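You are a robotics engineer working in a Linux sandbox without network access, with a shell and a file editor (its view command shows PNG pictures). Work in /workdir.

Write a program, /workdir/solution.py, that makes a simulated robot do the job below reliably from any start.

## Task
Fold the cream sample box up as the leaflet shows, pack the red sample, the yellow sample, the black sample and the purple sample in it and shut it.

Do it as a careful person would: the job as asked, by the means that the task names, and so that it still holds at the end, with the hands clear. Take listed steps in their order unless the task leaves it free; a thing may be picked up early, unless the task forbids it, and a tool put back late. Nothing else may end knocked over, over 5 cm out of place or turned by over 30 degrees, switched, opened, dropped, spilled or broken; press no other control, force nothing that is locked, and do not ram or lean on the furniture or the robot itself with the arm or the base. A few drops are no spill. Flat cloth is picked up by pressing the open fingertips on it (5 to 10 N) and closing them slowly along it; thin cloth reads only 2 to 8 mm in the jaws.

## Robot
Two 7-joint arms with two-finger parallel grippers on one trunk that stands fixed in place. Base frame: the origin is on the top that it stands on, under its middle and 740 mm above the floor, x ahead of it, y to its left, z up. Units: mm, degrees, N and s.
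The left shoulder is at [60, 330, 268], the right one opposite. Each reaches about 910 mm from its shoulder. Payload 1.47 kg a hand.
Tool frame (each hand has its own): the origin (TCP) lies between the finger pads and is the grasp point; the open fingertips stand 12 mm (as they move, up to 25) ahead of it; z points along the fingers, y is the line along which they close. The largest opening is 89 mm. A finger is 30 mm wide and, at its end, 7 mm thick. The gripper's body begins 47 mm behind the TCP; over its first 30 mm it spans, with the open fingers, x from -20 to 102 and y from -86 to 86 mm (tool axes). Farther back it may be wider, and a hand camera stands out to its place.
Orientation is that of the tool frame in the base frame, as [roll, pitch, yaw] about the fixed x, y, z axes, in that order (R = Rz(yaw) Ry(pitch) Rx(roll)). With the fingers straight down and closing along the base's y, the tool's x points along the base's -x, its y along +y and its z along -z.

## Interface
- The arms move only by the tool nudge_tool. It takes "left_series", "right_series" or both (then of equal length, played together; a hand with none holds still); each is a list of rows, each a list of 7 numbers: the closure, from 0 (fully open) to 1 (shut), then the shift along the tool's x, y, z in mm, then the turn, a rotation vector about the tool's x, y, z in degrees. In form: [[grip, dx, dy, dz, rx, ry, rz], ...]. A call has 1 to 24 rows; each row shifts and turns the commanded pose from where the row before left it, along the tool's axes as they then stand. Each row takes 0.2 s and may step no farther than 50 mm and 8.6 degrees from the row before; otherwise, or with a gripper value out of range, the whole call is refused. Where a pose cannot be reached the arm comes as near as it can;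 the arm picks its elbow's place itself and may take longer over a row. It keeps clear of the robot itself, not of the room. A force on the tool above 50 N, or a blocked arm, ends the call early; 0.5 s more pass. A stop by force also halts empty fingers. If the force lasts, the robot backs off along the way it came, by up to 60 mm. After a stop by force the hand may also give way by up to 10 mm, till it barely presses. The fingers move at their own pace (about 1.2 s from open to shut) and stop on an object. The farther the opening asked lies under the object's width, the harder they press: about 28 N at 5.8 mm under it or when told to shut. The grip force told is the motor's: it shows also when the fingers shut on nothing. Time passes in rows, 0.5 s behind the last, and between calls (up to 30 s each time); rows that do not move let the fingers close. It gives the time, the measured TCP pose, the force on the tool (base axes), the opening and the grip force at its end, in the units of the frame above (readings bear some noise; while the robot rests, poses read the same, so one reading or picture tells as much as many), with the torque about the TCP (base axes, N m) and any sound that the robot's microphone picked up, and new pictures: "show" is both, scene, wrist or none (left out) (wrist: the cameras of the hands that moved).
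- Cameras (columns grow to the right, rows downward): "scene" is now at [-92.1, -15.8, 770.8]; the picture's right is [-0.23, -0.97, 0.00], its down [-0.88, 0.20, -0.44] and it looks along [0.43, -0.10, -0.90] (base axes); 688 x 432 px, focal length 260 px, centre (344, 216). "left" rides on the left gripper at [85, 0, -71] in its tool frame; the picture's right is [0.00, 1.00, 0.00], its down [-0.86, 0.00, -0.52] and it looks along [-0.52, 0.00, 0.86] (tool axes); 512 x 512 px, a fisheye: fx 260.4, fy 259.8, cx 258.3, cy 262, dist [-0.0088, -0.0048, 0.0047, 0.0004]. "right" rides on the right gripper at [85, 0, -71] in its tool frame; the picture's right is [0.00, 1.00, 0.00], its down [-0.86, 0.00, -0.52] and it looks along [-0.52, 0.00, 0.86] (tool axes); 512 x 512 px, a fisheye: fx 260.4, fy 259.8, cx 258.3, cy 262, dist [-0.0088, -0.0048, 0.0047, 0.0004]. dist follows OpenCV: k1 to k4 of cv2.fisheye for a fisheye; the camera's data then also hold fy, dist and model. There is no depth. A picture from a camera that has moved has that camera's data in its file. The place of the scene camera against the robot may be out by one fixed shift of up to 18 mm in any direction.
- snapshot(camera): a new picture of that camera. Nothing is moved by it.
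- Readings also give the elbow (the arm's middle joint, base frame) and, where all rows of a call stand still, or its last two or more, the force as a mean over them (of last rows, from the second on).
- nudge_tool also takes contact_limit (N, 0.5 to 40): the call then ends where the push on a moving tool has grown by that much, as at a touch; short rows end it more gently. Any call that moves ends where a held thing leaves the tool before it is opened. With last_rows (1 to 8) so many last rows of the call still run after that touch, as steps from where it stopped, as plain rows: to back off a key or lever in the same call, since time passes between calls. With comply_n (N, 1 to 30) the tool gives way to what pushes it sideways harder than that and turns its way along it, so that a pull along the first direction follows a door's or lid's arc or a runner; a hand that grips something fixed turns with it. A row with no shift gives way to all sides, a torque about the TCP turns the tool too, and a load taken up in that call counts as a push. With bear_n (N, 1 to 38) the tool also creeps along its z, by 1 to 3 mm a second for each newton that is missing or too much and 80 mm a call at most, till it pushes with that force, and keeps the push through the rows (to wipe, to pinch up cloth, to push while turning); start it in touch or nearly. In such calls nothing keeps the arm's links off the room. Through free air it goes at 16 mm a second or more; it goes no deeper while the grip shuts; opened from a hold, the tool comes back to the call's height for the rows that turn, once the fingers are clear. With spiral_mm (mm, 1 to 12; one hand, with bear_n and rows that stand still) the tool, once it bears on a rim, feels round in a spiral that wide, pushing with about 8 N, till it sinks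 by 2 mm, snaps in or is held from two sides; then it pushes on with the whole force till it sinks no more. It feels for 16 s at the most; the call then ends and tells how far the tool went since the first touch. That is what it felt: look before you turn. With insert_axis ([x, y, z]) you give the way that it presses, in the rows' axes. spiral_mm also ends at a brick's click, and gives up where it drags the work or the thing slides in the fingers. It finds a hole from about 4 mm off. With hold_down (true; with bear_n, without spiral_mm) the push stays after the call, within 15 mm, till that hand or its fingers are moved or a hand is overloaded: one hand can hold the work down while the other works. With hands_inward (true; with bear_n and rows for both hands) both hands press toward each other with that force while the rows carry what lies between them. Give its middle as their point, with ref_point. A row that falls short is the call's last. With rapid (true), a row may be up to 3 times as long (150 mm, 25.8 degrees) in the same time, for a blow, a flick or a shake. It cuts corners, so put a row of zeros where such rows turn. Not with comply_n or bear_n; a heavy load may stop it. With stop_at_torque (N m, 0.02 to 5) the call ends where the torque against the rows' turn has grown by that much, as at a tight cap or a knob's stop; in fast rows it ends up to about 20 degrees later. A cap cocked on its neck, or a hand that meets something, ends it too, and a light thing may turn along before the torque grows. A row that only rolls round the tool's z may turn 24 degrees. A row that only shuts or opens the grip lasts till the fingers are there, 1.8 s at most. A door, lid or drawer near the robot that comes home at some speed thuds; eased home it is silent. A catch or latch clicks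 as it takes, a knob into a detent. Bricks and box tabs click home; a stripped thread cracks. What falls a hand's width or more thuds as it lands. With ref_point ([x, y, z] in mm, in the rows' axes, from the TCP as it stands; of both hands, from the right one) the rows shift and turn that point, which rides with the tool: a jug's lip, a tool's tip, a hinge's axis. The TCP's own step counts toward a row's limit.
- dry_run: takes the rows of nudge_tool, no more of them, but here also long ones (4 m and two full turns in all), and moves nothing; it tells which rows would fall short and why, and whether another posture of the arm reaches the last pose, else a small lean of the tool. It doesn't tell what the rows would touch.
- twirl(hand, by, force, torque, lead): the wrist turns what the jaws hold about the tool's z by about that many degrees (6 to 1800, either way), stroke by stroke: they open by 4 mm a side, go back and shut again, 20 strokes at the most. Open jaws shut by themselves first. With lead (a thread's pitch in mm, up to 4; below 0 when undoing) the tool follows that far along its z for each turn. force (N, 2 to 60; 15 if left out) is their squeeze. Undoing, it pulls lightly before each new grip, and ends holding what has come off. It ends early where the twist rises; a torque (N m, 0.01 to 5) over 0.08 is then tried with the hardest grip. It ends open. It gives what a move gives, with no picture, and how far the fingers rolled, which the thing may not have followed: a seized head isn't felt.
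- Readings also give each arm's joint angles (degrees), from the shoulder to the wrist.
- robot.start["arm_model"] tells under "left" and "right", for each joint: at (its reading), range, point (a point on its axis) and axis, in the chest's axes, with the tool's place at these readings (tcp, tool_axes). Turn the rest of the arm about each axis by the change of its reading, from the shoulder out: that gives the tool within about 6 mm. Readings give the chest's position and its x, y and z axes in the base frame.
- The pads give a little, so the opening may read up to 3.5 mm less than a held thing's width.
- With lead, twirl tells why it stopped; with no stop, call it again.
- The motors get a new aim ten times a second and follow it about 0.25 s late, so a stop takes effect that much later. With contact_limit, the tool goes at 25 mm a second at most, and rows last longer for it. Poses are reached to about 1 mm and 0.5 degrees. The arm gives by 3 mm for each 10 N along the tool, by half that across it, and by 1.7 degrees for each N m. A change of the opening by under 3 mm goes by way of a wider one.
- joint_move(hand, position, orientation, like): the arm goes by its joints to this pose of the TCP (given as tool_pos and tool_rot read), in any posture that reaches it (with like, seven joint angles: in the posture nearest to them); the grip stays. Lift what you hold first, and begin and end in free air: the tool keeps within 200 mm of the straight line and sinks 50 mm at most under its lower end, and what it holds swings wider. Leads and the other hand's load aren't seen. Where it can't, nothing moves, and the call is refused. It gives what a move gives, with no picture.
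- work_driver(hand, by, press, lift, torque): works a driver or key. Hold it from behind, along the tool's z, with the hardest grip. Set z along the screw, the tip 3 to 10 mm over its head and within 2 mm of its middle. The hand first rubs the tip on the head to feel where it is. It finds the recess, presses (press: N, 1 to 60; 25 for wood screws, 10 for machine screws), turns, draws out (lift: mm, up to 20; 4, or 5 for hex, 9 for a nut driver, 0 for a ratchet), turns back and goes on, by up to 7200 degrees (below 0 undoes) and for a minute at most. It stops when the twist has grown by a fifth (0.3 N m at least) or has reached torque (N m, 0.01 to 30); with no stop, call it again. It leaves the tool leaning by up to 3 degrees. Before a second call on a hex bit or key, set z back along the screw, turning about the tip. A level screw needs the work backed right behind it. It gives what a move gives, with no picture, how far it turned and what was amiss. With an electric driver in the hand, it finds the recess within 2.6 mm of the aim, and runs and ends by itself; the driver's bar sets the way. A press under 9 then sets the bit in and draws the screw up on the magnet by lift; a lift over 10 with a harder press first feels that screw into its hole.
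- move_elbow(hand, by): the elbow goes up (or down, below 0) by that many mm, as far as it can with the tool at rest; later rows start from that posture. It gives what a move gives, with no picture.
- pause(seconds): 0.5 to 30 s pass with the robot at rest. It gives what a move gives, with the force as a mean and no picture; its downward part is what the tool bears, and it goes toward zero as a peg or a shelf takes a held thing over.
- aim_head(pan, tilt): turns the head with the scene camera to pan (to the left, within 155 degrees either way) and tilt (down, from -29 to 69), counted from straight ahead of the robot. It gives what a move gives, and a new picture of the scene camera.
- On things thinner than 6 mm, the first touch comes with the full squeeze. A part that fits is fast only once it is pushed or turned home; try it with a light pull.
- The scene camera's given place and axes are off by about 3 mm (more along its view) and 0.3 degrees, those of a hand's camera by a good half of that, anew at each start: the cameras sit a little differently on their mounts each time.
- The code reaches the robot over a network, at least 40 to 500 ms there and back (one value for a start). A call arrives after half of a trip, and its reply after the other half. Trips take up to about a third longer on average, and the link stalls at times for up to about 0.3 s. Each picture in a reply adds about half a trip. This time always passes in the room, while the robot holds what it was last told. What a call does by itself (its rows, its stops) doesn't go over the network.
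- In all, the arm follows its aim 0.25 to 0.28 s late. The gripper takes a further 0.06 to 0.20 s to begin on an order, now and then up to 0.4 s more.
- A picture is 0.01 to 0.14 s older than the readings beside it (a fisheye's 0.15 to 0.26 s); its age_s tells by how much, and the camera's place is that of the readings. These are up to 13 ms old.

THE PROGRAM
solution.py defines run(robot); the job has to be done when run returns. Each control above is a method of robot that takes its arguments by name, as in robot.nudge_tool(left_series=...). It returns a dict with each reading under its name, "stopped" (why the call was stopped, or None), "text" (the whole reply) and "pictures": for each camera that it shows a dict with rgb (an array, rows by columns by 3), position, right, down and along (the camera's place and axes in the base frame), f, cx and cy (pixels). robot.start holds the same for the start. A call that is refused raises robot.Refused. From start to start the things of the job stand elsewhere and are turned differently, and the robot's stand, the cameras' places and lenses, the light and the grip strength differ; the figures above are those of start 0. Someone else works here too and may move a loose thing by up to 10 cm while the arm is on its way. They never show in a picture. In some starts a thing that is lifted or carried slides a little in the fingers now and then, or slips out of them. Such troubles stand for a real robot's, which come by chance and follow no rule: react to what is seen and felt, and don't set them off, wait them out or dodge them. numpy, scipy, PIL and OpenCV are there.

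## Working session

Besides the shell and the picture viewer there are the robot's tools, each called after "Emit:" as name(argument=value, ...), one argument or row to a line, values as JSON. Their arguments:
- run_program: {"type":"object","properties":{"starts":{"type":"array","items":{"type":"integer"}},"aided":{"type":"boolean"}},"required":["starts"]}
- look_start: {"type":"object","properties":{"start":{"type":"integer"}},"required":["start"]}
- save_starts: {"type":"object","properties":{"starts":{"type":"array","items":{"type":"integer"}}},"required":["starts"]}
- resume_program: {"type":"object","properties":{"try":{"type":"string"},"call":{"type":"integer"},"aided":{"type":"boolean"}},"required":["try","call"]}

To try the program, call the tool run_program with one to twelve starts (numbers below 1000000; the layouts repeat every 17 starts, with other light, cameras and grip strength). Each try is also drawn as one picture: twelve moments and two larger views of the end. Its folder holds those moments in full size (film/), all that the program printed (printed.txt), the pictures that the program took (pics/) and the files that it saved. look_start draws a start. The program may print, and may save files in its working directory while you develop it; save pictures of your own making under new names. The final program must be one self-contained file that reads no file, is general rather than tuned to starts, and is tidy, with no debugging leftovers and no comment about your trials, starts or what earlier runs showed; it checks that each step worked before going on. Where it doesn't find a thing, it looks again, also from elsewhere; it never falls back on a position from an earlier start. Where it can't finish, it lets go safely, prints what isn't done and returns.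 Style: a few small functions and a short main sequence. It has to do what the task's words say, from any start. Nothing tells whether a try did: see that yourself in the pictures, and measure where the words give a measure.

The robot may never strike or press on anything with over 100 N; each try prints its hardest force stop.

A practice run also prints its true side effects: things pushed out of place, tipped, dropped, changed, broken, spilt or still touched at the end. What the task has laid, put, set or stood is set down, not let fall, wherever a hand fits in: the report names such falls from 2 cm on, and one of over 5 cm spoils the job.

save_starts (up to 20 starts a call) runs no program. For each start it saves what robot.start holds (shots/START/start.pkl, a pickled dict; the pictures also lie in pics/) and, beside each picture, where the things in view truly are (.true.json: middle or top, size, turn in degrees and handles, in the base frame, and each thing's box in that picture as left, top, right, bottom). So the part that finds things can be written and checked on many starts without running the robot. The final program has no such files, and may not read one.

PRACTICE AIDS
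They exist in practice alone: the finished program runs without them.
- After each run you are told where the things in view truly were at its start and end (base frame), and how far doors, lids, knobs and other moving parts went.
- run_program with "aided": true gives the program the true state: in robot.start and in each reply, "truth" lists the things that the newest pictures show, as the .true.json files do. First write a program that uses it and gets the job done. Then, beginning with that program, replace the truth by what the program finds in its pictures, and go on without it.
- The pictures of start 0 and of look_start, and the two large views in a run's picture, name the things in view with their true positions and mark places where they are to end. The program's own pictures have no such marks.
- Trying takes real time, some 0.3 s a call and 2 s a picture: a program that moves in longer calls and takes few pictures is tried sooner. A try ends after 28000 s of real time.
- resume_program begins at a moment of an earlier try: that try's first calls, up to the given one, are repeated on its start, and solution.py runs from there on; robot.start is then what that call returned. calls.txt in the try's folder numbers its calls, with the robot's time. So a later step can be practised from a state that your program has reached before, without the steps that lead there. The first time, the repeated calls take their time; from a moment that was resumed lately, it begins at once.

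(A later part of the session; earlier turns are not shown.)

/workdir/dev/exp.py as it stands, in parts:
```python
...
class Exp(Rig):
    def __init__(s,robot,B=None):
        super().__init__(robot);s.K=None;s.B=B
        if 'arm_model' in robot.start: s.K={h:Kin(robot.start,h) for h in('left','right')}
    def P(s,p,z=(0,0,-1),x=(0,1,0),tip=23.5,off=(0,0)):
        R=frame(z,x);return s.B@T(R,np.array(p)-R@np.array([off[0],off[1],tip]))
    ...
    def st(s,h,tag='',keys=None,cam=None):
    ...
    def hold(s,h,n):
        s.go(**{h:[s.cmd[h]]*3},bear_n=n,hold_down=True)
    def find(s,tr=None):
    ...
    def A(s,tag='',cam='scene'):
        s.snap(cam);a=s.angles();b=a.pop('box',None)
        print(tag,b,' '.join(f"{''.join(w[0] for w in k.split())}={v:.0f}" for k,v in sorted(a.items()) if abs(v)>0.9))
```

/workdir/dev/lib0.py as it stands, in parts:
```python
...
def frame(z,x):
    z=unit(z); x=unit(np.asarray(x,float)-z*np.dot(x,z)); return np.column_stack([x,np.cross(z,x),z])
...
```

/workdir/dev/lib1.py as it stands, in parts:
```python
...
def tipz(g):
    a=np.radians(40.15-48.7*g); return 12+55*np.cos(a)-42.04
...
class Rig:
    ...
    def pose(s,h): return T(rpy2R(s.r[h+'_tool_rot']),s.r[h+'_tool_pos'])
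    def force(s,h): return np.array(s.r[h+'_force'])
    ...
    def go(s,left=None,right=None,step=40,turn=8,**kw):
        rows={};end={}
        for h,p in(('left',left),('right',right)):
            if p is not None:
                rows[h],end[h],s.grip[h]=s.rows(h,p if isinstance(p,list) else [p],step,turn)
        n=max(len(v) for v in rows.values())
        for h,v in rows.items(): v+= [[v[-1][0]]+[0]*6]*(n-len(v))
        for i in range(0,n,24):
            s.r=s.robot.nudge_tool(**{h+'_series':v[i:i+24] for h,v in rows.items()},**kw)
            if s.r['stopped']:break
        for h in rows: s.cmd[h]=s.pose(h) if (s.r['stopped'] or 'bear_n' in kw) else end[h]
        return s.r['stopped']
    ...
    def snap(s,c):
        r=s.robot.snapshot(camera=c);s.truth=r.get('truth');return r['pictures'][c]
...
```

```bash
cd /workdir/dev; cat > ops.py <<'E'

UP=np.array([0,0,1.])
def cs(d): return np.array([np.cos(np.radians(d)),np.sin(np.radians(d))])
def padder(g,o,u,xdir,tilt=10,grip=0.6,gap=36.3,side=1):
    o=np.array([o[0],o[1],1.5]);u=np.array([u[0],u[1],0.]);t=np.radians(tilt)
    z=-UP*np.cos(t)-u*np.sin(t);R=frame(z,xdir);sg=np.sign(R[:,1]@u)*side
    return lambda a,b:g.P(o+u*a+UP*b,z,xdir,tipz(grip),(0,sg*gap/2))
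def flap(g,h,o,u,L,xdir,over=150,top=55,i0=4,i1=6,tilt=10,grip=0.6,gap=36.3,rr=28,keys=None,step=6,split=False):
    Q=padder(g,o,u,xdir,tilt,grip,gap)
    g.go(**{h:[(Q(L+6,40),grip),Q(L+6,5)]})
    g.go(**{h:[Q(L+6,-1.3)]},step=3);g.st(h,'down',keys)
    path=[Q(L,-1.3)]+[Q(*((L-np.interp(d,[0,20,top],[i0,i1,3]))*cs(d)+[0,-1.3])) for d in np.arange(0,top+1,5)]
    g.go(**{h:path},step=step);g.st(h,'lifted',keys,cam=h)
    if over>top:
        path=[Q(a,b) for a,b in np.linspace((L-3)*cs(top)+[0,-1.3],(1.5,rr),6)[1:]]
        path+=[Q(*(rr*cs(a)+1.5*cs(a-90))) for a in np.linspace(90,over,8)[1:]]
        g.go(**{h:path},step=step);g.st(h,'folded',keys,cam=h)
    return Q
E
cat > t1.py <<'E'
def run(robot):
    g=Exp(robot);g.snap('scene');g.find(g.truth);P=g.P
    g.go(right=[P((65,0,30),(-0.2,0,-1)),P((65,0,4),(-0.2,0,-1))]);g.hold('right',15)
    Q=flap(g,'left',(-86.5,0),(-1,0),45,(0,1,0),keys=['box','left side'])
    g.st('right',keys=[])
    g.go(left=[Q(0,30),Q(25,35),Q(25,90)]);g.A('after','left')
E
./mk
```

```text
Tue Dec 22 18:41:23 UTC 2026
```

Emit:
resume_program(
  try="015_start7",
  call=11,
  aided=true,
)

```text
start 7: the program ran to its end; ended at 41 s after 11 calls; force stops 0; side effects: sample box is still touched; picture: runs/017_start7/film.png
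truly, at the start (base frame, mm): cream sample box middle [163.0, 130.0, 2.0], turned -98.0 degrees; red sample middle [189.0, -238.0, 18.0], turned -11.0 degrees; cream sample box inside top [165.0, 130.0, 3.0], turned -98.0 degrees; yellow sample middle [264.0, -252.0, 18.0], turned -11.0 degrees; black sample middle [203.0, -163.0, 18.0], turned -11.0 degrees; purple sample middle [278.0, -177.0, 18.0], turned -11.0 degrees; blue work t-shirt middle [592.0, -533.0, 48.0], its own corners (two of the hem, then the upper outer ends) [[498.0, -541.0, 8.0], [602.0, -513.0, 6.0], [512.0, -662.0, 16.0], [523.0, -473.0, 5.0]], the middle of its top edge [703.0, -565.0, 8.0], 12% lying open; cream sample box lid flap middle [413.0, 94.0, 2.0], turned to 0.0 degrees (shut 90.0, open 0.0); cream sample box right lid wing middle [324.0, 8.0, 2.0], turned to 0.0 degrees (shut 90.0, open 0.0); cream sample box lid middle [335.0, 106.0, 2.0], turned to -0.0 degrees (shut 90.0, open 0.0); white laundry tub middle [600.0, -555.0, 45.0], turned -90.0 degrees; cream sample box left lid wing middle [351.0, 203.0, 2.0], turned to 0.0 degrees (shut 90.0, open 0.0); cream sample box right back ear middle [236.0, 10.0, 2.0], turned to 0.0 degrees (shut 90.0, open 0.0); cream sample box back wall middle [252.0, 118.0, 2.0], turned to -0.0 degrees (shut 90.0, open 0.0); cream sample box left back ear middle [266.0, 225.0, 2.0], turned to 0.0 degrees (shut 90.0, open 0.0); folded blue work t-shirt middle [189.0, -564.0, 29.0], turned -89.0 degrees
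truly, at the end (base frame, mm): cream sample box middle [299.0, 67.0, 2.0], turned -94.0 degrees; red sample middle [189.0, -238.0, 18.0], turned -11.0 degrees; cream sample box inside top [300.0, 67.0, 3.0], turned -94.0 degrees; yellow sample middle [264.0, -252.0, 18.0], turned -11.0 degrees; black sample middle [203.0, -163.0, 18.0], turned -11.0 degrees; purple sample middle [278.0, -177.0, 18.0], turned -11.0 degrees; cream sample box right side middle [291.0, -42.0, 2.0], turned to 0.3 degrees (shut 90.0, open 0.0); cream sample box left side middle [305.0, 161.0, 23.0], turned to 71.1 degrees (shut 90.0, open 0.0); cream sample box right back ear middle [380.0, -47.0, 2.0], turned to 0.3 degrees (shut 90.0, open 0.0); cream sample box right front ear middle [200.0, -35.0, 2.0], turned to -0.0 degrees (shut 90.0, open 0.0); cream sample box back wall middle [388.0, 61.0, 2.0], turned to 0.1 degrees (shut 90.0, open 0.0); cream sample box front wall middle [209.0, 73.0, 2.0], turned to 0.0 degrees (shut 90.0, open 0.0); cream sample box left front ear middle [213.0, 167.0, 23.0], turned to -0.9 degrees (shut 90.0, open 0.0); cream sample box left back ear middle [393.0, 155.0, 23.0], turned to -0.9 degrees (shut 90.0, open 0.0); cream sample box wall top middle [184.0, 75.0, 2.0], turned to 0.0 degrees (shut 90.0, open 0.0); cream sample box inner wall middle [158.0, 77.0, 2.0], turned to -0.0 degrees (shut 90.0, open 0.0)
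truly, parts that move: cream sample box lid flap turns from 90 (shut) to 0 (open) degrees: 0 at the start, 0 to 0 on the way, 0 at the end; cream sample box right lid wing turns from 90 (shut) to 0 (open) degrees: 0 at the start, 0 to 0.2 on the way, 0.2 at the end; cream sample box lid turns from 90 (shut) to 0 (open) degrees: -0 at the start, -0 to -0 on the way, 0 at the end; cream sample box left lid wing turns from 90 (shut) to 0 (open) degrees: 0 at the start, 0 to 0 on the way, 0 at the end; cream sample box right back ear turns from 90 (shut) to 0 (open) degrees: 0 at the start, 0 to 0.3 on the way, 0.3 at the end; cream sample box back wall turns from 90 (shut) to 0 (open) degrees: -0 at the start, -0 to 0.1 on the way, 0.1 at the end; cream sample box left back ear turns from 90 (shut) to 0 (open) degrees: 0 at the start, -3.5 to 0.5 on the way, -0.9 at the end; cream sample box right side turns from 90 (shut) to 0 (open) degrees: 0.3 at the start, 0.3 to 0.3 on the way, 0.3 at the end
down l [-120.2   -0.6    4.9] e [-0.4 -0.5  1.1] F [-0.4 -1.5  4.9] {'box': ([298.0, 71.0, 2.0], -94.0, 0), 'left side': 0.5} 
lifted l [-95.3  -1.1  38.9] e [-2.3 -1.   0.7] F [-7.6 -1.7  3.2] {'box': ([297.0, 68.0, 2.0], -93.0, 0), 'left side': 49.4} 
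folded l [-48.6  -0.   20.7] e [-3.2 -0.   0.4] F [-9.2  1.3  3.2] {'box': ([298.0, 66.0, 2.0], -94.0, 0), 'left side': 136.4} 
 r [64.9  2.1  3.7] e [1.6 1.2 0.1] F [ 6.4  0.2 11.7] {} 
after ([299.0, 67.0, 2.0], -94.0, 0) ls=71
```

```bash
cd /workdir/dev; tail -4 ../runs/017_start7/calls.txt; cat > t1.py <<'E'
def run(robot):
    g=Exp(robot);g.snap('left');g.find(g.truth);P=g.P
    g.grip['left']=0.6
    g.go(right=[P((65,0,4),(-0.2,0,-1))]);g.hold('right',15)
    Q=padder(g,(-86.5,0),(-1,0),(0,1,0));rr=30
    A=lambda a:Q(*(rr*cs(a)+1.5*cs(a-90)))
    g.go(left=[Q(25,35)])
    for over,dw in((140,0),(140,4),(155,0),(170,0)):
        g.go(left=[A(a) for a in np.linspace(90,over,6)],step=8)
        if dw:g.r=robot.pause(seconds=dw)
        g.st('left','max',['left side'],cam='left')
        g.go(left=[A(120),A(90),Q(22,32)],step=15);g.st('left','rest',['left side'],cam='left')
E
./mk
```

```text
19 38.5 s nudge_tool
20 38.7 s snapshot
21 40.5 s nudge_tool
22 40.7 s snapshot
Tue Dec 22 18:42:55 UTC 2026
```

Emit:
resume_program(
  try="017_start7",
  call=22,
  aided=true,
)

```text
start 7: the program ran to its end; ended at 72 s after 21 calls; force stops 0; side effects: sample box is still touched; picture: runs/018_start7/film.png
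truly, at the start (base frame, mm): cream sample box middle [163.0, 130.0, 2.0], turned -98.0 degrees; red sample middle [189.0, -238.0, 18.0], turned -11.0 degrees; cream sample box inside top [165.0, 130.0, 3.0], turned -98.0 degrees; yellow sample middle [264.0, -252.0, 18.0], turned -11.0 degrees; black sample middle [203.0, -163.0, 18.0], turned -11.0 degrees; purple sample middle [278.0, -177.0, 18.0], turned -11.0 degrees; blue work t-shirt middle [592.0, -533.0, 48.0], its own corners (two of the hem, then the upper outer ends) [[498.0, -541.0, 8.0], [602.0, -513.0, 6.0], [512.0, -662.0, 16.0], [523.0, -473.0, 5.0]], the middle of its top edge [703.0, -565.0, 8.0], 12% lying open; cream sample box lid flap middle [413.0, 94.0, 2.0], turned to 0.0 degrees (shut 90.0, open 0.0); cream sample box right lid wing middle [324.0, 8.0, 2.0], turned to 0.0 degrees (shut 90.0, open 0.0); cream sample box lid middle [335.0, 106.0, 2.0], turned to -0.0 degrees (shut 90.0, open 0.0); white laundry tub middle [600.0, -555.0, 45.0], turned -90.0 degrees; cream sample box left lid wing middle [351.0, 203.0, 2.0], turned to 0.0 degrees (shut 90.0, open 0.0); cream sample box right back ear middle [236.0, 10.0, 2.0], turned to 0.0 degrees (shut 90.0, open 0.0); cream sample box back wall middle [252.0, 118.0, 2.0], turned to -0.0 degrees (shut 90.0, open 0.0); cream sample box left back ear middle [266.0, 225.0, 2.0], turned to 0.0 degrees (shut 90.0, open 0.0); folded blue work t-shirt middle [189.0, -564.0, 29.0], turned -89.0 degrees
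truly, at the end (base frame, mm): cream sample box middle [299.0, 66.0, 2.0], turned -94.0 degrees; red sample middle [189.0, -238.0, 18.0], turned -11.0 degrees; cream sample box inside top [301.0, 66.0, 3.0], turned -94.0 degrees; yellow sample middle [264.0, -252.0, 18.0], turned -11.0 degrees; black sample middle [203.0, -163.0, 18.0], turned -11.0 degrees; purple sample middle [278.0, -177.0, 18.0], turned -11.0 degrees; cream sample box left side middle [305.0, 154.0, 24.0], turned to 86.7 degrees (shut 90.0, open 0.0); cream sample box right side middle [292.0, -43.0, 2.0], turned to 0.3 degrees (shut 90.0, open 0.0); cream sample box left front ear middle [219.0, 174.0, 23.0], turned to -31.0 degrees (shut 90.0, open 0.0); cream sample box left back ear middle [391.0, 161.0, 23.0], turned to -31.0 degrees (shut 90.0, open 0.0); cream sample box right back ear middle [380.0, -49.0, 2.0], turned to 0.3 degrees (shut 90.0, open 0.0); cream sample box right front ear middle [200.0, -36.0, 2.0], turned to -0.0 degrees (shut 90.0, open 0.0); cream sample box back wall middle [388.0, 60.0, 2.0], turned to 0.1 degrees (shut 90.0, open 0.0); cream sample box front wall middle [210.0, 72.0, 2.0], turned to 0.0 degrees (shut 90.0, open 0.0); cream sample box wall top middle [184.0, 74.0, 2.0], turned to 0.0 degrees (shut 90.0, open 0.0); cream sample box inner wall middle [159.0, 76.0, 2.0], turned to -0.0 degrees (shut 90.0, open 0.0)
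truly, parts that move: cream sample box lid flap turns from 90 (shut) to 0 (open) degrees: 0 at the start, 0 to 0 on the way, 0 at the end; cream sample box right lid wing turns from 90 (shut) to 0 (open) degrees: 0 at the start, 0 to 0.2 on the way, 0.2 at the end; cream sample box lid turns from 90 (shut) to 0 (open) degrees: -0 at the start, -0 to -0 on the way, 0 at the end; cream sample box left lid wing turns from 90 (shut) to 0 (open) degrees: 0 at the start, 0 to 0 on the way, 0 at the end; cream sample box right back ear turns from 90 (shut) to 0 (open) degrees: 0 at the start, 0 to 0.3 on the way, 0.3 at the end; cream sample box back wall turns from 90 (shut) to 0 (open) degrees: -0 at the start, -0 to 0.1 on the way, 0.1 at the end; cream sample box left back ear turns from 90 (shut) to 0 (open) degrees: 0 at the start, -48.9 to 0.5 on the way, -31 at the end; cream sample box right side turns from 90 (shut) to 0 (open) degrees: 0.3 at the start, 0.3 to 0.3 on the way, 0.3 at the end
max l [-47.6  -0.5  26.2] e [-0.7 -0.5  0.7] F [-4.7 -0.1  4.8] {'left side': 135.4} 
rest l [-90.7  -1.   37.2] e [ 0.1 -1.1  0.1] F [ 0.3 -0.1  0.1] {'left side': 74.4} 
max l [-47.8  -0.3  26.3] e [-1.  -0.4  0.8] F [-3.5  1.8  2.1] {'left side': 135.2} 
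rest l [-90.9  -1.1  36.5] e [-0.2 -1.2 -0.6] F [0.4 0.6 0.3] {'left side': 79.1} 
max l [-44.9  -0.4  24.1] e [-2.4 -0.5  5. ] F [-7.1 -4.9 15.2] {'left side': 142.6} 
rest l [-91.3  -0.9  37.8] e [-0.6 -0.9  0.7] F [-0.1 -0.7  0.4] {'left side': 81.6} 
max l [-44.7   0.6  17.3] e [-4.8  0.6  5.6] F [-12.7  -4.   19. ] {'left side': 152.9} 
rest l [-90.6  -0.4  36.9] e [ 0.1 -0.5 -0.2] F [0.3 0.3 0. ] {'left side': 86.7}
```

```bash
cd /workdir/dev; tail -2 ../runs/018_start7/calls.txt; cat > t1.py <<'E'
def run(robot):
    g=Exp(robot);g.snap('left');g.find(g.truth);P=g.P
    g.grip['left']=0.6
    g.go(left=[P((-92,0,80),(0.2,0,-1))],right=[P((65,0,30),(-0.2,0,-1))])
    g.go(left=[(P((-58,0,80),(0.2,0,-1)),1),P((-58,0,4),(0.2,0,-1))],right=[P((120,0,50),(-0.2,0,-1))]);g.hold('left',15)
    Q=flap(g,'right',(86.5,0),(1,0),45,(0,1,0),over=0,keys=['box','right side'],tilt=7);rr=30
    A=lambda a:Q(*(rr*cs(a)+1.5*cs(a-90)))
    g.go(right=[Q(1.5,30)],step=6)
    for over,dw in((122,0),(122,4),(122,12),(122,25)):
        g.go(right=[A(a) for a in np.linspace(90,over,4)],step=8)
        if dw:g.r=robot.pause(seconds=dw)
        g.st('right','max',['right side','right front'],cam='right')
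        g.go(right=[A(90),Q(26,26)],step=15);g.st('right','rest',['right side','right front'],cam='right')
E
./mk
```

```text
42 71.6 s nudge_tool
43 71.9 s snapshot
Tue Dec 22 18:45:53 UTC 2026
```

Emit:
resume_program(
  try="018_start7",
  call=43,
  aided=true,
)

```text
start 7: the program ran to its end; ended at 146 s after 28 calls; force stops 1, the hardest at 50 N; side effects: sample box is still touched; picture: runs/019_start7/film.png
truly, at the start (base frame, mm): cream sample box middle [163.0, 130.0, 2.0], turned -98.0 degrees; red sample middle [189.0, -238.0, 18.0], turned -11.0 degrees; cream sample box inside top [165.0, 130.0, 3.0], turned -98.0 degrees; yellow sample middle [264.0, -252.0, 18.0], turned -11.0 degrees; black sample middle [203.0, -163.0, 18.0], turned -11.0 degrees; purple sample middle [278.0, -177.0, 18.0], turned -11.0 degrees; blue work t-shirt middle [592.0, -533.0, 48.0], its own corners (two of the hem, then the upper outer ends) [[498.0, -541.0, 8.0], [602.0, -513.0, 6.0], [512.0, -662.0, 16.0], [523.0, -473.0, 5.0]], the middle of its top edge [703.0, -565.0, 8.0], 12% lying open; cream sample box lid flap middle [413.0, 94.0, 2.0], turned to 0.0 degrees (shut 90.0, open 0.0); cream sample box right lid wing middle [324.0, 8.0, 2.0], turned to 0.0 degrees (shut 90.0, open 0.0); cream sample box lid middle [335.0, 106.0, 2.0], turned to -0.0 degrees (shut 90.0, open 0.0); white laundry tub middle [600.0, -555.0, 45.0], turned -90.0 degrees; cream sample box left lid wing middle [351.0, 203.0, 2.0], turned to 0.0 degrees (shut 90.0, open 0.0); cream sample box right back ear middle [236.0, 10.0, 2.0], turned to 0.0 degrees (shut 90.0, open 0.0); cream sample box back wall middle [252.0, 118.0, 2.0], turned to -0.0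 degrees (shut 90.0, open 0.0); cream sample box left back ear middle [266.0, 225.0, 2.0], turned to 0.0 degrees (shut 90.0, open 0.0); folded blue work t-shirt middle [189.0, -564.0, 29.0], turned -89.0 degrees
truly, at the end (base frame, mm): cream sample box middle [299.0, 75.0, 2.0], turned -95.0 degrees; red sample middle [189.0, -238.0, 18.0], turned -11.0 degrees; cream sample box inside top [300.0, 75.0, 3.0], turned -95.0 degrees; yellow sample middle [264.0, -252.0, 18.0], turned -11.0 degrees; black sample middle [203.0, -163.0, 18.0], turned -11.0 degrees; purple sample middle [278.0, -177.0, 18.0], turned -11.0 degrees; cream sample box left side middle [306.0, 164.0, 24.0], turned to 84.1 degrees (shut 90.0, open 0.0); cream sample box right side middle [289.0, -33.0, 6.0], turned to 11.6 degrees (shut 90.0, open 0.0); cream sample box left back ear middle [392.0, 169.0, 22.0], turned to -30.9 degrees (shut 90.0, open 0.0); cream sample box right back ear middle [377.0, -41.0, 6.0], turned to 0.3 degrees (shut 90.0, open 0.0); cream sample box left front ear middle [220.0, 186.0, 22.0], turned to -30.9 degrees (shut 90.0, open 0.0); cream sample box right front ear middle [198.0, -25.0, 6.0], turned to -0.0 degrees (shut 90.0, open 0.0); cream sample box back wall middle [388.0, 67.0, 2.0], turned to 0.0 degrees (shut 90.0, open 0.0); cream sample box front wall middle [210.0, 83.0, 2.0], turned to 0.0 degrees (shut 90.0, open 0.0); cream sample box wall top middle [184.0, 85.0, 2.0], turned to 0.0 degrees (shut 90.0, open 0.0); cream sample box inner wall middle [159.0, 88.0, 2.0], turned to 0.0 degrees (shut 90.0, open 0.0)
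truly, parts that move: cream sample box lid flap turns from 90 (shut) to 0 (open) degrees: 0 at the start, 0 to 0 on the way, 0 at the end; cream sample box right lid wing turns from 90 (shut) to 0 (open) degrees: 0 at the start, 0 to 0 on the way, 0 at the end; cream sample box lid turns from 90 (shut) to 0 (open) degrees: -0 at the start, -0 to -0 on the way, -0 at the end; cream sample box left lid wing turns from 90 (shut) to 0 (open) degrees: 0 at the start, 0 to 0 on the way, 0 at the end; cream sample box right back ear turns from 90 (shut) to 0 (open) degrees: 0 at the start, 0 to 0.3 on the way, 0.3 at the end; cream sample box back wall turns from 90 (shut) to 0 (open) degrees: -0 at the start, -0 to 0.1 on the way, 0 at the end; cream sample box left back ear turns from 90 (shut) to 0 (open) degrees: 0 at the start, -48.9 to 0 on the way, -30.9 at the end; cream sample box right side turns from 90 (shut) to 0 (open) degrees: 0.3 at the start, -0 to 33.4 on the way, 11.6 at the end
down r [123.1  -2.5   1.6] e [ 3.3 -2.3 -1.2] F [ 5.9 -4.  16.2] {'box': ([298.0, 65.0, 2.0], -94.0, 0), 'right side': -0.0} 
lifted r [103.   -3.4  27.5] e [ 9.8 -3.  -9.7] F [13.5 -0.2  3.3] {'box': ([298.0, 67.0, 2.0], -95.0, 0), 'right side': 33.4} 
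max r [54.1  0.7 31.1] e [0.2 0.6 0.7] F [ 0.1 -0.7 -0.1] {'right side': 11.6, 'right front ear': -0.0} 
rest r [94.2  0.3 30.4] e [-0.3  0.3  0.2] F [-0.2  1.4 -0.4] {'right side': 11.6, 'right front ear': -0.0} 
max r [54.4  0.5 30.7] e [0.4 0.4 0.3] F [-0.7 -0.6  0.3] {'right side': 11.6, 'right front ear': -0.0} 
rest r [94.8  0.6 30.3] e [0.3 0.5 0.1] F [ 0.8  0.5 -0.5] {'right side': 11.6, 'right front ear': -0.0} 
max r [53.7  0.6 30.5] e [-0.2  0.6  0.1] F [-1. -1.  0.] {'right side': 11.6, 'right front ear': -0.0} 
rest r [94.8  0.6 30.5] e [0.3 0.5 0.3] F [-0.5 -0.3  0.5] {'right side': 11.6, 'right front ear': -0.0} 
max r [53.9 -0.2 30.7] e [-0.  -0.3  0.3] F [ 0.  -0.6  0. ] {'right side': 11.6, 'right front ear': -0.0} 
rest r [94.5  0.6 29.6] e [ 0.   0.5 -0.6] F [ 0.3 -0.4 -0.3] {'right side': 11.6, 'right front ear': -0.0}
```

```bash
cd /workdir; sed -n 43,56p runs/019_start7/calls.txt | cut -c1-300; ls runs/019_start7/film runs/019_start7/pics | head -40
```

```text
43 71.9 s snapshot
44 72.3 s snapshot
45 73.6 s nudge_tool
46 75.2 s nudge_tool
47 76.5 s nudge_tool
48 77.7 s nudge_tool
49 79.2 s nudge_tool
50 82.5 s nudge_tool
51 82.8 s snapshot
52 84.1 s nudge_tool
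53 86.3 s nudge_tool
54 86.5 s snapshot
55 88.3 s nudge_tool
56 88.6 s snapshot
runs/019_start7/film:
00_40s.png
01_48s.png
02_57s.png
03_62s.png
04_69s.png
05_75s.png
06_83s.png
07_88s.png
08_96s.png
09_113s.png
10_143s.png
11_146s.png

runs/019_start7/pics:
058_left.json
058_left.png
059_left.json
059_left.png
068_right.json
068_right.png
071_right.json
071_right.png
074_right.json
074_right.png
078_right.json
078_right.png
080_right.json
080_right.png
084_right.json
084_right.png
086_right.json
086_right.png
090_right.json
090_right.png
092_right.json
092_right.png
```

View /workdir/runs/019_start7/film.png

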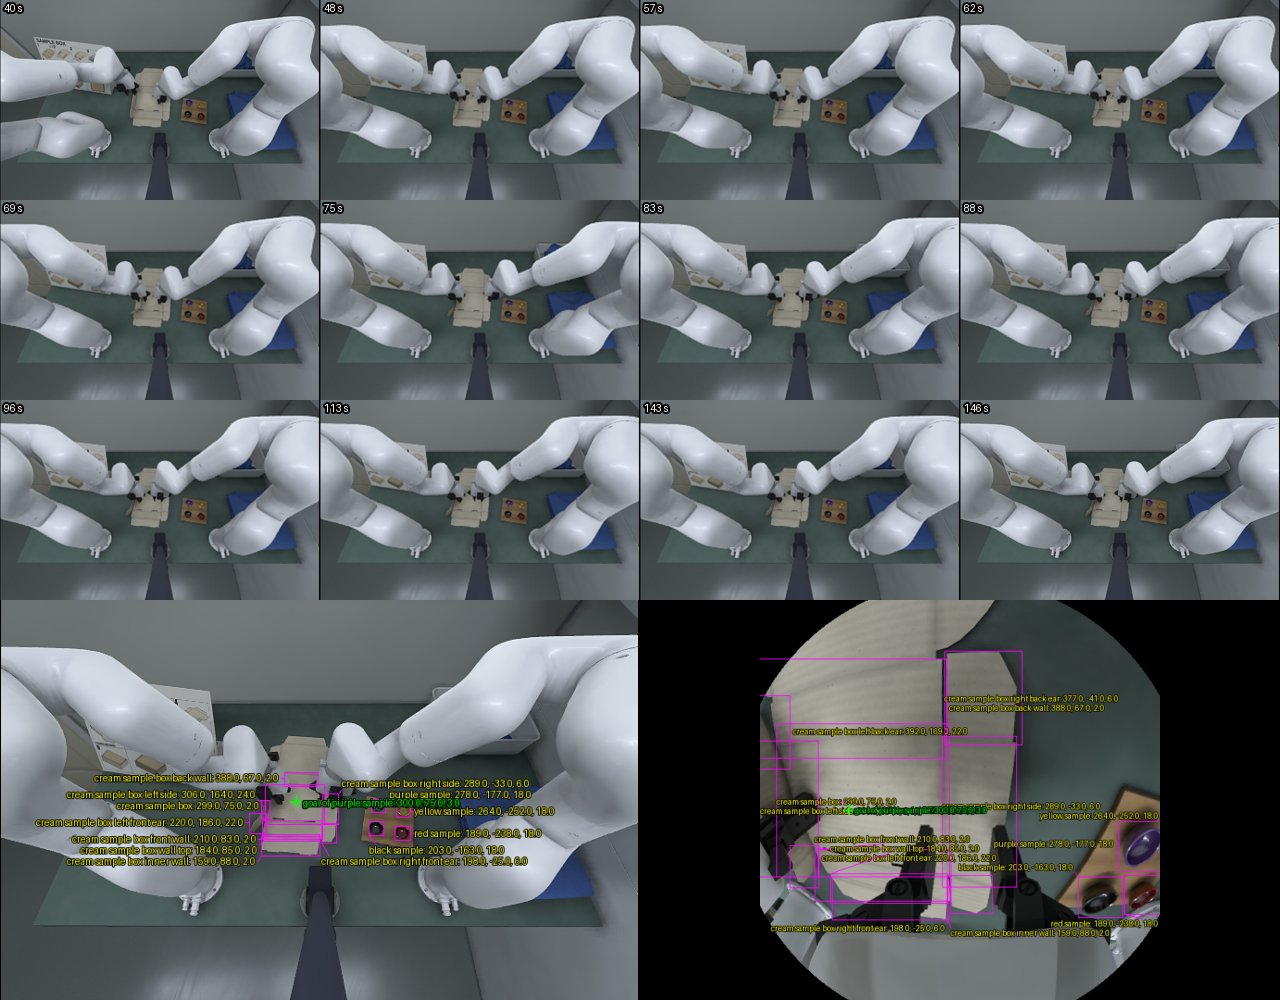

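```bash
cd /workdir/dev; cat >> exp.py <<'E'

class Logged:
    def __init__(s,robot):
        s._r=robot;s.start=robot.start;s.Refused=robot.Refused;s._f=open('log.txt','w');s._n=0
    def __getattr__(s,name):
        def call(**kw):
            s._n+=1
            short={k:(len(v) if k.endswith('series') else v) for k,v in kw.items()}
            try: r=getattr(s._r,name)(**kw)
            except s.Refused as e:
                s._f.write(f'#{s._n} {name} {short} REFUSED {e}\n');s._f.flush();raise
            s._f.write(f'#{s._n} {name} {short} t={r.get("time")} STOP={r.get("stopped")}\n')
            if name!='snapshot':
                for h in('left','right'):
                    if h+'_tool_pos' in r: s._f.write(f"    {h[0]} {r[h+'_tool_pos']} {r[h+'_tool_rot']} F{r[h+'_force']} g{r[h+'_finger_gap']} q{r[h+'_joint angles']}\n")
                for l in r['text'].split('\n'):
                    if l.strip() and not l.startswith(('left_','right_','time','chest','head')): s._f.write('    | '+l[:400]+'\n')
            s._f.flush();return r
        return call
E
sed -i 's/super().__init__(robot);s.K=None/super().__init__(Logged(robot));s.K=None/' exp.py
cat > t1.py <<'E'
def run(robot):
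    g=Exp(robot);g.snap('left');g.find(g.truth);P=g.P
    g.grip['left']=0.6
    g.go(left=[P((-92,0,80),(0.2,0,-1))],right=[P((65,0,30),(-0.2,0,-1))])
    g.go(left=[(P((-58,0,80),(0.2,0,-1)),1),P((-58,0,4),(0.2,0,-1))],right=[P((120,0,50),(-0.2,0,-1))]);g.hold('left',15)
    Q=flap(g,'right',(86.5,0),(1,0),45,(0,1,0),over=0,keys=['box','right side'],tilt=7);rr=30
    g.r=g.robot.pause(seconds=1);g.st('right')
E
./mk
```

```text
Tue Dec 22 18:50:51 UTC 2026
```

Emit:
resume_program(
  try="018_start7",
  call=43,
  aided=true,
)

```text
start 7: the program ran to its end; ended at 85 s after 9 calls; force stops 0; side effects: sample box is still touched; sample box right side is still touched; picture: runs/020_start7/film.png
truly, at the start (base frame, mm): cream sample box middle [163.0, 130.0, 2.0], turned -98.0 degrees; red sample middle [189.0, -238.0, 18.0], turned -11.0 degrees; cream sample box inside top [165.0, 130.0, 3.0], turned -98.0 degrees; yellow sample middle [264.0, -252.0, 18.0], turned -11.0 degrees; black sample middle [203.0, -163.0, 18.0], turned -11.0 degrees; purple sample middle [278.0, -177.0, 18.0], turned -11.0 degrees; blue work t-shirt middle [592.0, -533.0, 48.0], its own corners (two of the hem, then the upper outer ends) [[498.0, -541.0, 8.0], [602.0, -513.0, 6.0], [512.0, -662.0, 16.0], [523.0, -473.0, 5.0]], the middle of its top edge [703.0, -565.0, 8.0], 12% lying open; cream sample box lid flap middle [413.0, 94.0, 2.0], turned to 0.0 degrees (shut 90.0, open 0.0); cream sample box right lid wing middle [324.0, 8.0, 2.0], turned to 0.0 degrees (shut 90.0, open 0.0); cream sample box lid middle [335.0, 106.0, 2.0], turned to -0.0 degrees (shut 90.0, open 0.0); white laundry tub middle [600.0, -555.0, 45.0], turned -90.0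 degrees; cream sample box left lid wing middle [351.0, 203.0, 2.0], turned to 0.0 degrees (shut 90.0, open 0.0); cream sample box right back ear middle [236.0, 10.0, 2.0], turned to 0.0 degrees (shut 90.0, open 0.0); cream sample box back wall middle [252.0, 118.0, 2.0], turned to -0.0 degrees (shut 90.0, open 0.0); cream sample box left back ear middle [266.0, 225.0, 2.0], turned to 0.0 degrees (shut 90.0, open 0.0); folded blue work t-shirt middle [189.0, -564.0, 29.0], turned -89.0 degrees
truly, at the end (base frame, mm): cream sample box middle [298.0, 68.0, 2.0], turned -95.0 degrees; red sample middle [189.0, -238.0, 18.0], turned -11.0 degrees; cream sample box inside top [300.0, 67.0, 3.0], turned -95.0 degrees; yellow sample middle [264.0, -252.0, 18.0], turned -11.0 degrees; black sample middle [203.0, -163.0, 18.0], turned -11.0 degrees; purple sample middle [278.0, -177.0, 18.0], turned -11.0 degrees; cream sample box left side middle [305.0, 156.0, 24.0], turned to 84.6 degrees (shut 90.0, open 0.0); cream sample box right side middle [289.0, -38.0, 14.0], turned to 33.4 degrees (shut 90.0, open 0.0); cream sample box left back ear middle [391.0, 162.0, 23.0], turned to -31.0 degrees (shut 90.0, open 0.0); cream sample box right back ear middle [378.0, -44.0, 14.0], turned to 0.3 degrees (shut 90.0, open 0.0); cream sample box right front ear middle [198.0, -30.0, 14.0], turned to 0.0 degrees (shut 90.0, open 0.0); cream sample box left front ear middle [219.0, 178.0, 23.0], turned to -31.0 degrees (shut 90.0, open 0.0); cream sample box back wall middle [387.0, 60.0, 2.0], turned to 0.1 degrees (shut 90.0, open 0.0); cream sample box front wall middle [209.0, 75.0, 2.0], turned to 0.0 degrees (shut 90.0, open 0.0); cream sample box wall top middle [183.0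, 77.0, 2.0], turned to 0.0 degrees (shut 90.0, open 0.0); cream sample box inner wall middle [158.0, 79.0, 2.0], turned to -0.0 degrees (shut 90.0, open 0.0)
truly, parts that move: cream sample box lid flap turns from 90 (shut) to 0 (open) degrees: 0 at the start, 0 to 0 on the way, 0 at the end; cream sample box right lid wing turns from 90 (shut) to 0 (open) degrees: 0 at the start, 0 to 0 on the way, 0 at the end; cream sample box lid turns from 90 (shut) to 0 (open) degrees: -0 at the start, -0 to -0 on the way, -0 at the end; cream sample box left lid wing turns from 90 (shut) to 0 (open) degrees: 0 at the start, 0 to 0 on the way, 0 at the end; cream sample box right back ear turns from 90 (shut) to 0 (open) degrees: 0 at the start, 0 to 0.3 on the way, 0.3 at the end; cream sample box back wall turns from 90 (shut) to 0 (open) degrees: -0 at the start, -0 to 0.1 on the way, 0.1 at the end; cream sample box left back ear turns from 90 (shut) to 0 (open) degrees: 0 at the start, -31 to 0 on the way, -31 at the end; cream sample box left side turns from 90 (shut) to 0 (open) degrees: 86.7 at the start, 84.6 to 86.7 on the way, 84.6 at the end
down r [123.6  -2.3   1.5] e [ 3.7 -2.2 -1.3] F [ 5.6 -3.8 17.9] {'box': ([298.0, 65.0, 2.0], -94.0, 0), 'right side': 0.0} 
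lifted r [103.2  -3.7  27.5] e [ 9.9 -3.4 -9.7] F [13.4 -0.1  4.9] {'box': ([298.0, 67.0, 2.0], -95.0, 0), 'right side': 33.3} 
 r [102.3  -3.5  27.9] e [ 9.1 -3.1 -9.3] F [13.4  0.2  5.9] {'box': ([298.0, 68.0, 2.0], -95.0, 0), 'left side': 84.6, 'right side': 33.4, 'left back ear': -31.0, 'right back ear': 0.3, 'right front ear': 0.0, 'left front ear': -31.0, 'back wall': 0.1, 'front wall': 0.0, 'wall top': 0.0, 'inner wall': -0.0}
```

```bash
cd /workdir; cat runs/020*/log.txt
```

```text
#1 snapshot {'camera': 'left'} t=None STOP=None
#2 nudge_tool {'left_series': 2, 'right_series': 2} t=73.6 STOP=None
    l [306.1, 162.7, 103.2] [169.1, -0.1, -4.2] F[0.1, 0.6, 0.5] g35.1 q[18.8, -25.4, 12.0, 164.7, 24.8, 37.9, 6.3]
    r [292.5, -5.4, 44.8] [-169.0, 0.6, -3.9] F[0.1, -0.4, -0.2] g0.0 q[48.5, 4.3, 5.7, 150.7, 20.5, 17.0, 38.9]
    | left joints allow a turn about the tool's z of: [240.0, -200.0]
    | right joints allow a turn about the tool's z of: [140.0, -220.0]
#3 nudge_tool {'left_series': 3, 'right_series': 3} t=75.2 STOP=None
    l [305.0, 128.4, 27.7] [168.7, 0.0, -4.2] F[1.3, 0.2, 1.0] g0.0 q[25.1, -3.5, 15.2, 163.1, 36.8, 16.9, 1.1]
    r [288.2, -60.0, 66.3] [-168.9, 0.6, -3.9] F[0.6, 0.2, -0.1] g0.0 q[45.4, -7.3, 3.6, 158.9, 21.3, 21.2, 33.5]
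    | left joints allow a turn about the tool's z of: [180.0, -170.0]
    | right joints allow a turn about the tool's z of: [150.0, -270.0]
#4 nudge_tool {'left_series': 3, 'bear_n': 15, 'hold_down': True} t=76.6 STOP=None
    l [305.1, 128.5, 26.9] [168.8, 0.0, -4.2] F[-4.1, 3.3, 14.9] g0.0 q[25.2, -3.3, 15.2, 163.0, 36.8, 16.6, 1.2]
    r [288.3, -59.6, 66.3] [-169.0, 0.6, -3.9] F[-0.5, 0.2, 0.6] g0.0 q[45.4, -7.2, 3.6, 158.8, 21.3, 21.3, 33.6]
    | left joints allow a turn about the tool's z of: [170.0, -170.0]
#5 nudge_tool {'right_series': 2} t=77.8 STOP=None
    l [305.2, 128.4, 26.9] [168.8, 0.0, -4.2] F[-4.5, 3.0, 14.7] g0.0 q[25.2, -3.3, 15.2, 163.0, 36.8, 16.6, 1.2]
    r [288.5, -57.6, 26.8] [-173.3, 0.4, -4.0] F[0.2, 0.8, 2.8] g36.0 q[43.7, 2.4, 6.3, 156.6, 14.4, 16.3, 40.4]
    | right joints allow a turn about the tool's z of: [130.0, -210.0]
#6 nudge_tool {'right_series': 3} t=79.2 STOP=None
    l [305.2, 128.3, 26.9] [168.8, 0.0, -4.2] F[-3.8, 3.4, 14.6] g0.0 q[25.2, -3.2, 15.2, 163.0, 36.8, 16.6, 1.1]
    r [288.0, -59.6, 24.9] [-173.9, 0.3, -4.2] F[-4.2, -5.3, 17.9] g38.8 q[44.0, 2.6, 5.8, 156.7, 12.8, 16.3, 41.8]
    | right joints allow a turn about the tool's z of: [140.0, -220.0]
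#7 nudge_tool {'right_series': 13} t=82.6 STOP=None
    l [305.8, 129.7, 26.8] [169.0, -0.1, -4.1] F[-2.3, 7.0, 15.3] g0.0 q[25.0, -3.3, 15.1, 163.1, 36.3, 16.6, 1.5]
    r [288.3, -38.9, 50.9] [-174.5, 0.9, -4.5] F[-1.1, -13.4, 4.9] g38.8 q[44.5, 0.0, 6.6, 152.8, 9.7, 23.5, 47.0]
    | right joints allow a turn about the tool's z of: [130.0, -220.0]
#8 snapshot {'camera': 'right'} t=None STOP=None
#9 pause {'seconds': 1} t=84.7 STOP=None
    l [305.9, 130.1, 26.8] [169.0, -0.1, -4.0] F[-1.7, 7.5, 11.9] g0.0 q[25.0, -3.4, 15.1, 163.1, 36.2, 16.6, 1.5]
    r [288.6, -38.1, 51.3] [-174.5, 0.9, -4.5] F[-0.8, -13.4, 5.9] g38.8 q[44.5, 0.0, 6.6, 152.7, 9.7, 23.5, 47.0]
```

```bash
cd /workdir/dev
python3 - <<'E'
s=open('lib1.py').read()
s=s.replace("s.cmd[h]=s.pose(h) if (s.r['stopped'] or 'bear_n' in kw) else end[h]","s.cmd[h]=s.pose(h) if (s.r['stopped'] or 'bear_n' in kw or np.linalg.norm(s.force(h))<2.0) else end[h]")
open('lib1.py','w').write(s)
E
cat > t1.py <<'E'
def run(robot):
    g=Exp(robot);g.snap('left');g.find(g.truth);P=g.P
    g.grip['left']=0.6
    g.go(left=[P((-92,0,80),(0.2,0,-1))],right=[P((65,0,40),(-0.2,0,-1))])
    g.go(left=[(P((-58,0,80),(0.2,0,-1)),1),P((-58,0,4),(0.2,0,-1))],right=[P((120,0,50),(-0.2,0,-1))]);g.hold('left',15)
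    Q=flap(g,'right',(86.5,0),(1,0),45,(0,1,0),over=0,keys=['box','right side'],tilt=7);rr=30
    A=lambda a:Q(*(rr*cs(a)+1.5*cs(a-90)))
    g.go(right=[Q(1.5,30)],step=6)
    for over,dw in((122,0),(122,4),(122,12),(122,25)):
        g.go(right=[A(a) for a in np.linspace(90,over,4)],step=8)
        if dw:g.r=g.robot.pause(seconds=dw)
        g.st('right','max',['right side','right front'],cam='right')
        g.go(right=[A(90),Q(26,26)],step=15);g.st('right','rest',['right side','right front'],cam='right')
E
./mk
```

```text
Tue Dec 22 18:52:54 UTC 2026
```

Emit:
resume_program(
  try="018_start7",
  call=43,
  aided=true,
)

```text
start 7: the program ran to its end; ended at 147 s after 28 calls; force stops 0; side effects: sample box is still touched; picture: runs/021_start7/film.png
truly, at the start (base frame, mm): cream sample box middle [163.0, 130.0, 2.0], turned -98.0 degrees; red sample middle [189.0, -238.0, 18.0], turned -11.0 degrees; cream sample box inside top [165.0, 130.0, 3.0], turned -98.0 degrees; yellow sample middle [264.0, -252.0, 18.0], turned -11.0 degrees; black sample middle [203.0, -163.0, 18.0], turned -11.0 degrees; purple sample middle [278.0, -177.0, 18.0], turned -11.0 degrees; blue work t-shirt middle [592.0, -533.0, 48.0], its own corners (two of the hem, then the upper outer ends) [[498.0, -541.0, 8.0], [602.0, -513.0, 6.0], [512.0, -662.0, 16.0], [523.0, -473.0, 5.0]], the middle of its top edge [703.0, -565.0, 8.0], 12% lying open; cream sample box lid flap middle [413.0, 94.0, 2.0], turned to 0.0 degrees (shut 90.0, open 0.0); cream sample box right lid wing middle [324.0, 8.0, 2.0], turned to 0.0 degrees (shut 90.0, open 0.0); cream sample box lid middle [335.0, 106.0, 2.0], turned to -0.0 degrees (shut 90.0, open 0.0);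 white laundry tub middle [600.0, -555.0, 45.0], turned -90.0 degrees; cream sample box left lid wing middle [351.0, 203.0, 2.0], turned to 0.0 degrees (shut 90.0, open 0.0); cream sample box right back ear middle [236.0, 10.0, 2.0], turned to 0.0 degrees (shut 90.0, open 0.0); cream sample box back wall middle [252.0, 118.0, 2.0], turned to -0.0 degrees (shut 90.0, open 0.0); cream sample box left back ear middle [266.0, 225.0, 2.0], turned to 0.0 degrees (shut 90.0, open 0.0); folded blue work t-shirt middle [189.0, -564.0, 29.0], turned -89.0 degrees
truly, at the end (base frame, mm): cream sample box middle [300.0, 67.0, 2.0], turned -94.0 degrees; red sample middle [189.0, -238.0, 18.0], turned -11.0 degrees; cream sample box inside top [301.0, 67.0, 3.0], turned -94.0 degrees; yellow sample middle [264.0, -252.0, 18.0], turned -11.0 degrees; black sample middle [203.0, -163.0, 18.0], turned -11.0 degrees; purple sample middle [278.0, -177.0, 18.0], turned -11.0 degrees; cream sample box left side middle [306.0, 155.0, 24.0], turned to 85.1 degrees (shut 90.0, open 0.0); cream sample box right side middle [292.0, -27.0, 23.0], turned to 69.8 degrees (shut 90.0, open 0.0); cream sample box left back ear middle [392.0, 161.0, 23.0], turned to -30.9 degrees (shut 90.0, open 0.0); cream sample box right back ear middle [381.0, -34.0, 23.0], turned to 0.3 degrees (shut 90.0, open 0.0); cream sample box right front ear middle [201.0, -20.0, 23.0], turned to -0.0 degrees (shut 90.0, open 0.0); cream sample box left front ear middle [220.0, 176.0, 23.0], turned to -30.9 degrees (shut 90.0, open 0.0); cream sample box back wall middle [389.0, 60.0, 2.0], turned to 0.1 degrees (shut 90.0, open 0.0); cream sample box front wall middle [211.0, 73.0, 2.0], turned to 0.0 degrees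 (shut 90.0, open 0.0); cream sample box wall top middle [185.0, 75.0, 2.0], turned to -0.0 degrees (shut 90.0, open 0.0); cream sample box inner wall middle [159.0, 77.0, 2.0], turned to -0.0 degrees (shut 90.0, open 0.0)
truly, parts that move: cream sample box lid flap turns from 90 (shut) to 0 (open) degrees: 0 at the start, 0 to 0 on the way, 0 at the end; cream sample box right lid wing turns from 90 (shut) to 0 (open) degrees: 0 at the start, 0 to 0 on the way, 0 at the end; cream sample box lid turns from 90 (shut) to 0 (open) degrees: -0 at the start, -0 to -0 on the way, -0 at the end; cream sample box left lid wing turns from 90 (shut) to 0 (open) degrees: 0 at the start, 0 to 0 on the way, 0 at the end; cream sample box right back ear turns from 90 (shut) to 0 (open) degrees: 0 at the start, 0 to 0.3 on the way, 0.3 at the end; cream sample box back wall turns from 90 (shut) to 0 (open) degrees: -0 at the start, -0 to 0.1 on the way, 0.1 at the end; cream sample box left back ear turns from 90 (shut) to 0 (open) degrees: 0 at the start, -31 to 0 on the way, -30.9 at the end; cream sample box left side turns from 90 (shut) to 0 (open) degrees: 86.7 at the start, 85.1 to 86.7 on the way, 85.1 at the end
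down r [118.7   0.9   3.7] e [-0.9  0.8  0.8] F [-1.2 -1.   2.9] {'box': ([299.0, 65.0, 2.0], -94.0, 0), 'right side': 0.3} 
lifted r [96.8  0.1 35.6] e [ 3.8  0.2 -1.6] F [9.4 1.  4.3] {'box': ([299.0, 67.0, 2.0], -94.0, 0), 'right side': 44.7} 
max r [54.3  1.2 30.8] e [0.4 1.2 0.4] F [ 3.5 -0.   2.6] {'right side': 116.1, 'right front ear': -0.0} 
rest r [93.1  0.7 29.5] e [0. 0. 0.] F [-0.1 -0.8  1.1] {'right side': 59.1, 'right front ear': -0.0} 
max r [54.7  0.2 31.7] e [0.8 0.1 1.3] F [3.  0.3 3.1] {'right side': 115.5, 'right front ear': -0.0} 
rest r [94.9 -0.1 30.6] e [0. 0. 0.] F [ 0.2 -0.5  0.8] {'right side': 66.5, 'right front ear': -0.0} 
max r [54.   0.4 30.5] e [0.  0.4 0.1] F [3.  1.4 2. ] {'right side': 118.3, 'right front ear': -0.0} 
rest r [95.  -0.1 30. ] e [0. 0. 0.] F [-0.1  0.7  0.3] {'right side': 69.8, 'right front ear': -0.0} 
max r [54.4 -0.2 30.7] e [ 0.3  0.  -0.5] F [1.1 0.1 2.3] {'right side': 117.7, 'right front ear': -0.0} 
rest r [94.   0.4 29.4] e [0. 0. 0.] F [-0.2  0.3  0.1] {'right side': 69.8, 'right front ear': -0.0}
```

```bash
cd /workdir/dev; tail -1 ../runs/021_start7/calls.txt
cat >> ops.py <<'E'
def ear(g,h,sx,sy,z,xdir,over=140,r=38,zt=14,a0=-50,dwell=5,keys=None):
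    R=frame(z,xdir);o=np.array([86.5*sx,63.2*sy,zt])
    def A(a):
        c,s=cs(a);d=np.array([-sx*s,sy*c,0]);n=np.array([sx*c,sy*s,0])
        sup=15*abs(n@R[:,0])+8*abs(n@R[:,1])+1.5
        return o+r*d+sup*n
    g.go(**{h:[(g.P(A(a0)+[0,0,50],z,xdir),1)]});g.go(**{h:[g.P(A(a0),z,xdir)]},step=20)
    g.go(**{h:[g.P(A(a),z,xdir) for a in np.linspace(a0,30,7)[1:]]},step=12);g.st(h,'ear30',keys,cam=h)
    g.go(**{h:[g.P(A(a),z,xdir) for a in np.linspace(30,over,10)[1:]]},step=12)
    g.r=g.robot.pause(seconds=dwell);g.st(h,'earmax',keys,cam=h)
    g.go(**{h:[g.P(A(a),z,xdir) for a in np.linspace(over,60,5)[1:]]+[g.P(A(60)+[0,0,55],z,xdir)]},step=25);g.st(h,'earrest',keys,cam=h)
E
cat > t1.py <<'E'
def run(robot):
    g=Exp(robot);g.snap('right');g.find(g.truth);P=g.P
    g.grip['right']=0.6
    Q=padder(g,(86.5,0),(1,0),(0,1,0),tilt=7);rr=34
    A=lambda a:Q(*(rr*cs(a)+1.5*cs(a-90)))
    g.go(right=[Q(26,34)]+[A(a) for a in np.linspace(90,160,8)],step=8);g.r=g.robot.pause(seconds=5)
    g.st('right','max',['right side','right front'],cam='right')
    g.go(right=[A(120),A(90),Q(20,34),Q(20,65)],step=15);g.st('right','rest',['right side','right front'],cam='right')
    ear(g,'right',1,-1,(-0.2,0,-1),(0,1,0),keys=['box','right side','right front'])
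    g.go(left=[P((-58,0,70),(0.2,0,-1))],right=[P((58,10,70),(-0.2,0,-1))])
    g.go(left=[P((-110,-60,70),(0.2,0,-1))],right=[P((58,10,6),(-0.2,0,-1))],step=25);g.hold('right',15)
    ear(g,'left',-1,-1,(0.2,0,-1),(0,1,0),keys=['box','left side','left front'])
E
./mk
```

```text
71 146.6 s snapshot
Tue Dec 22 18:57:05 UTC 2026
```

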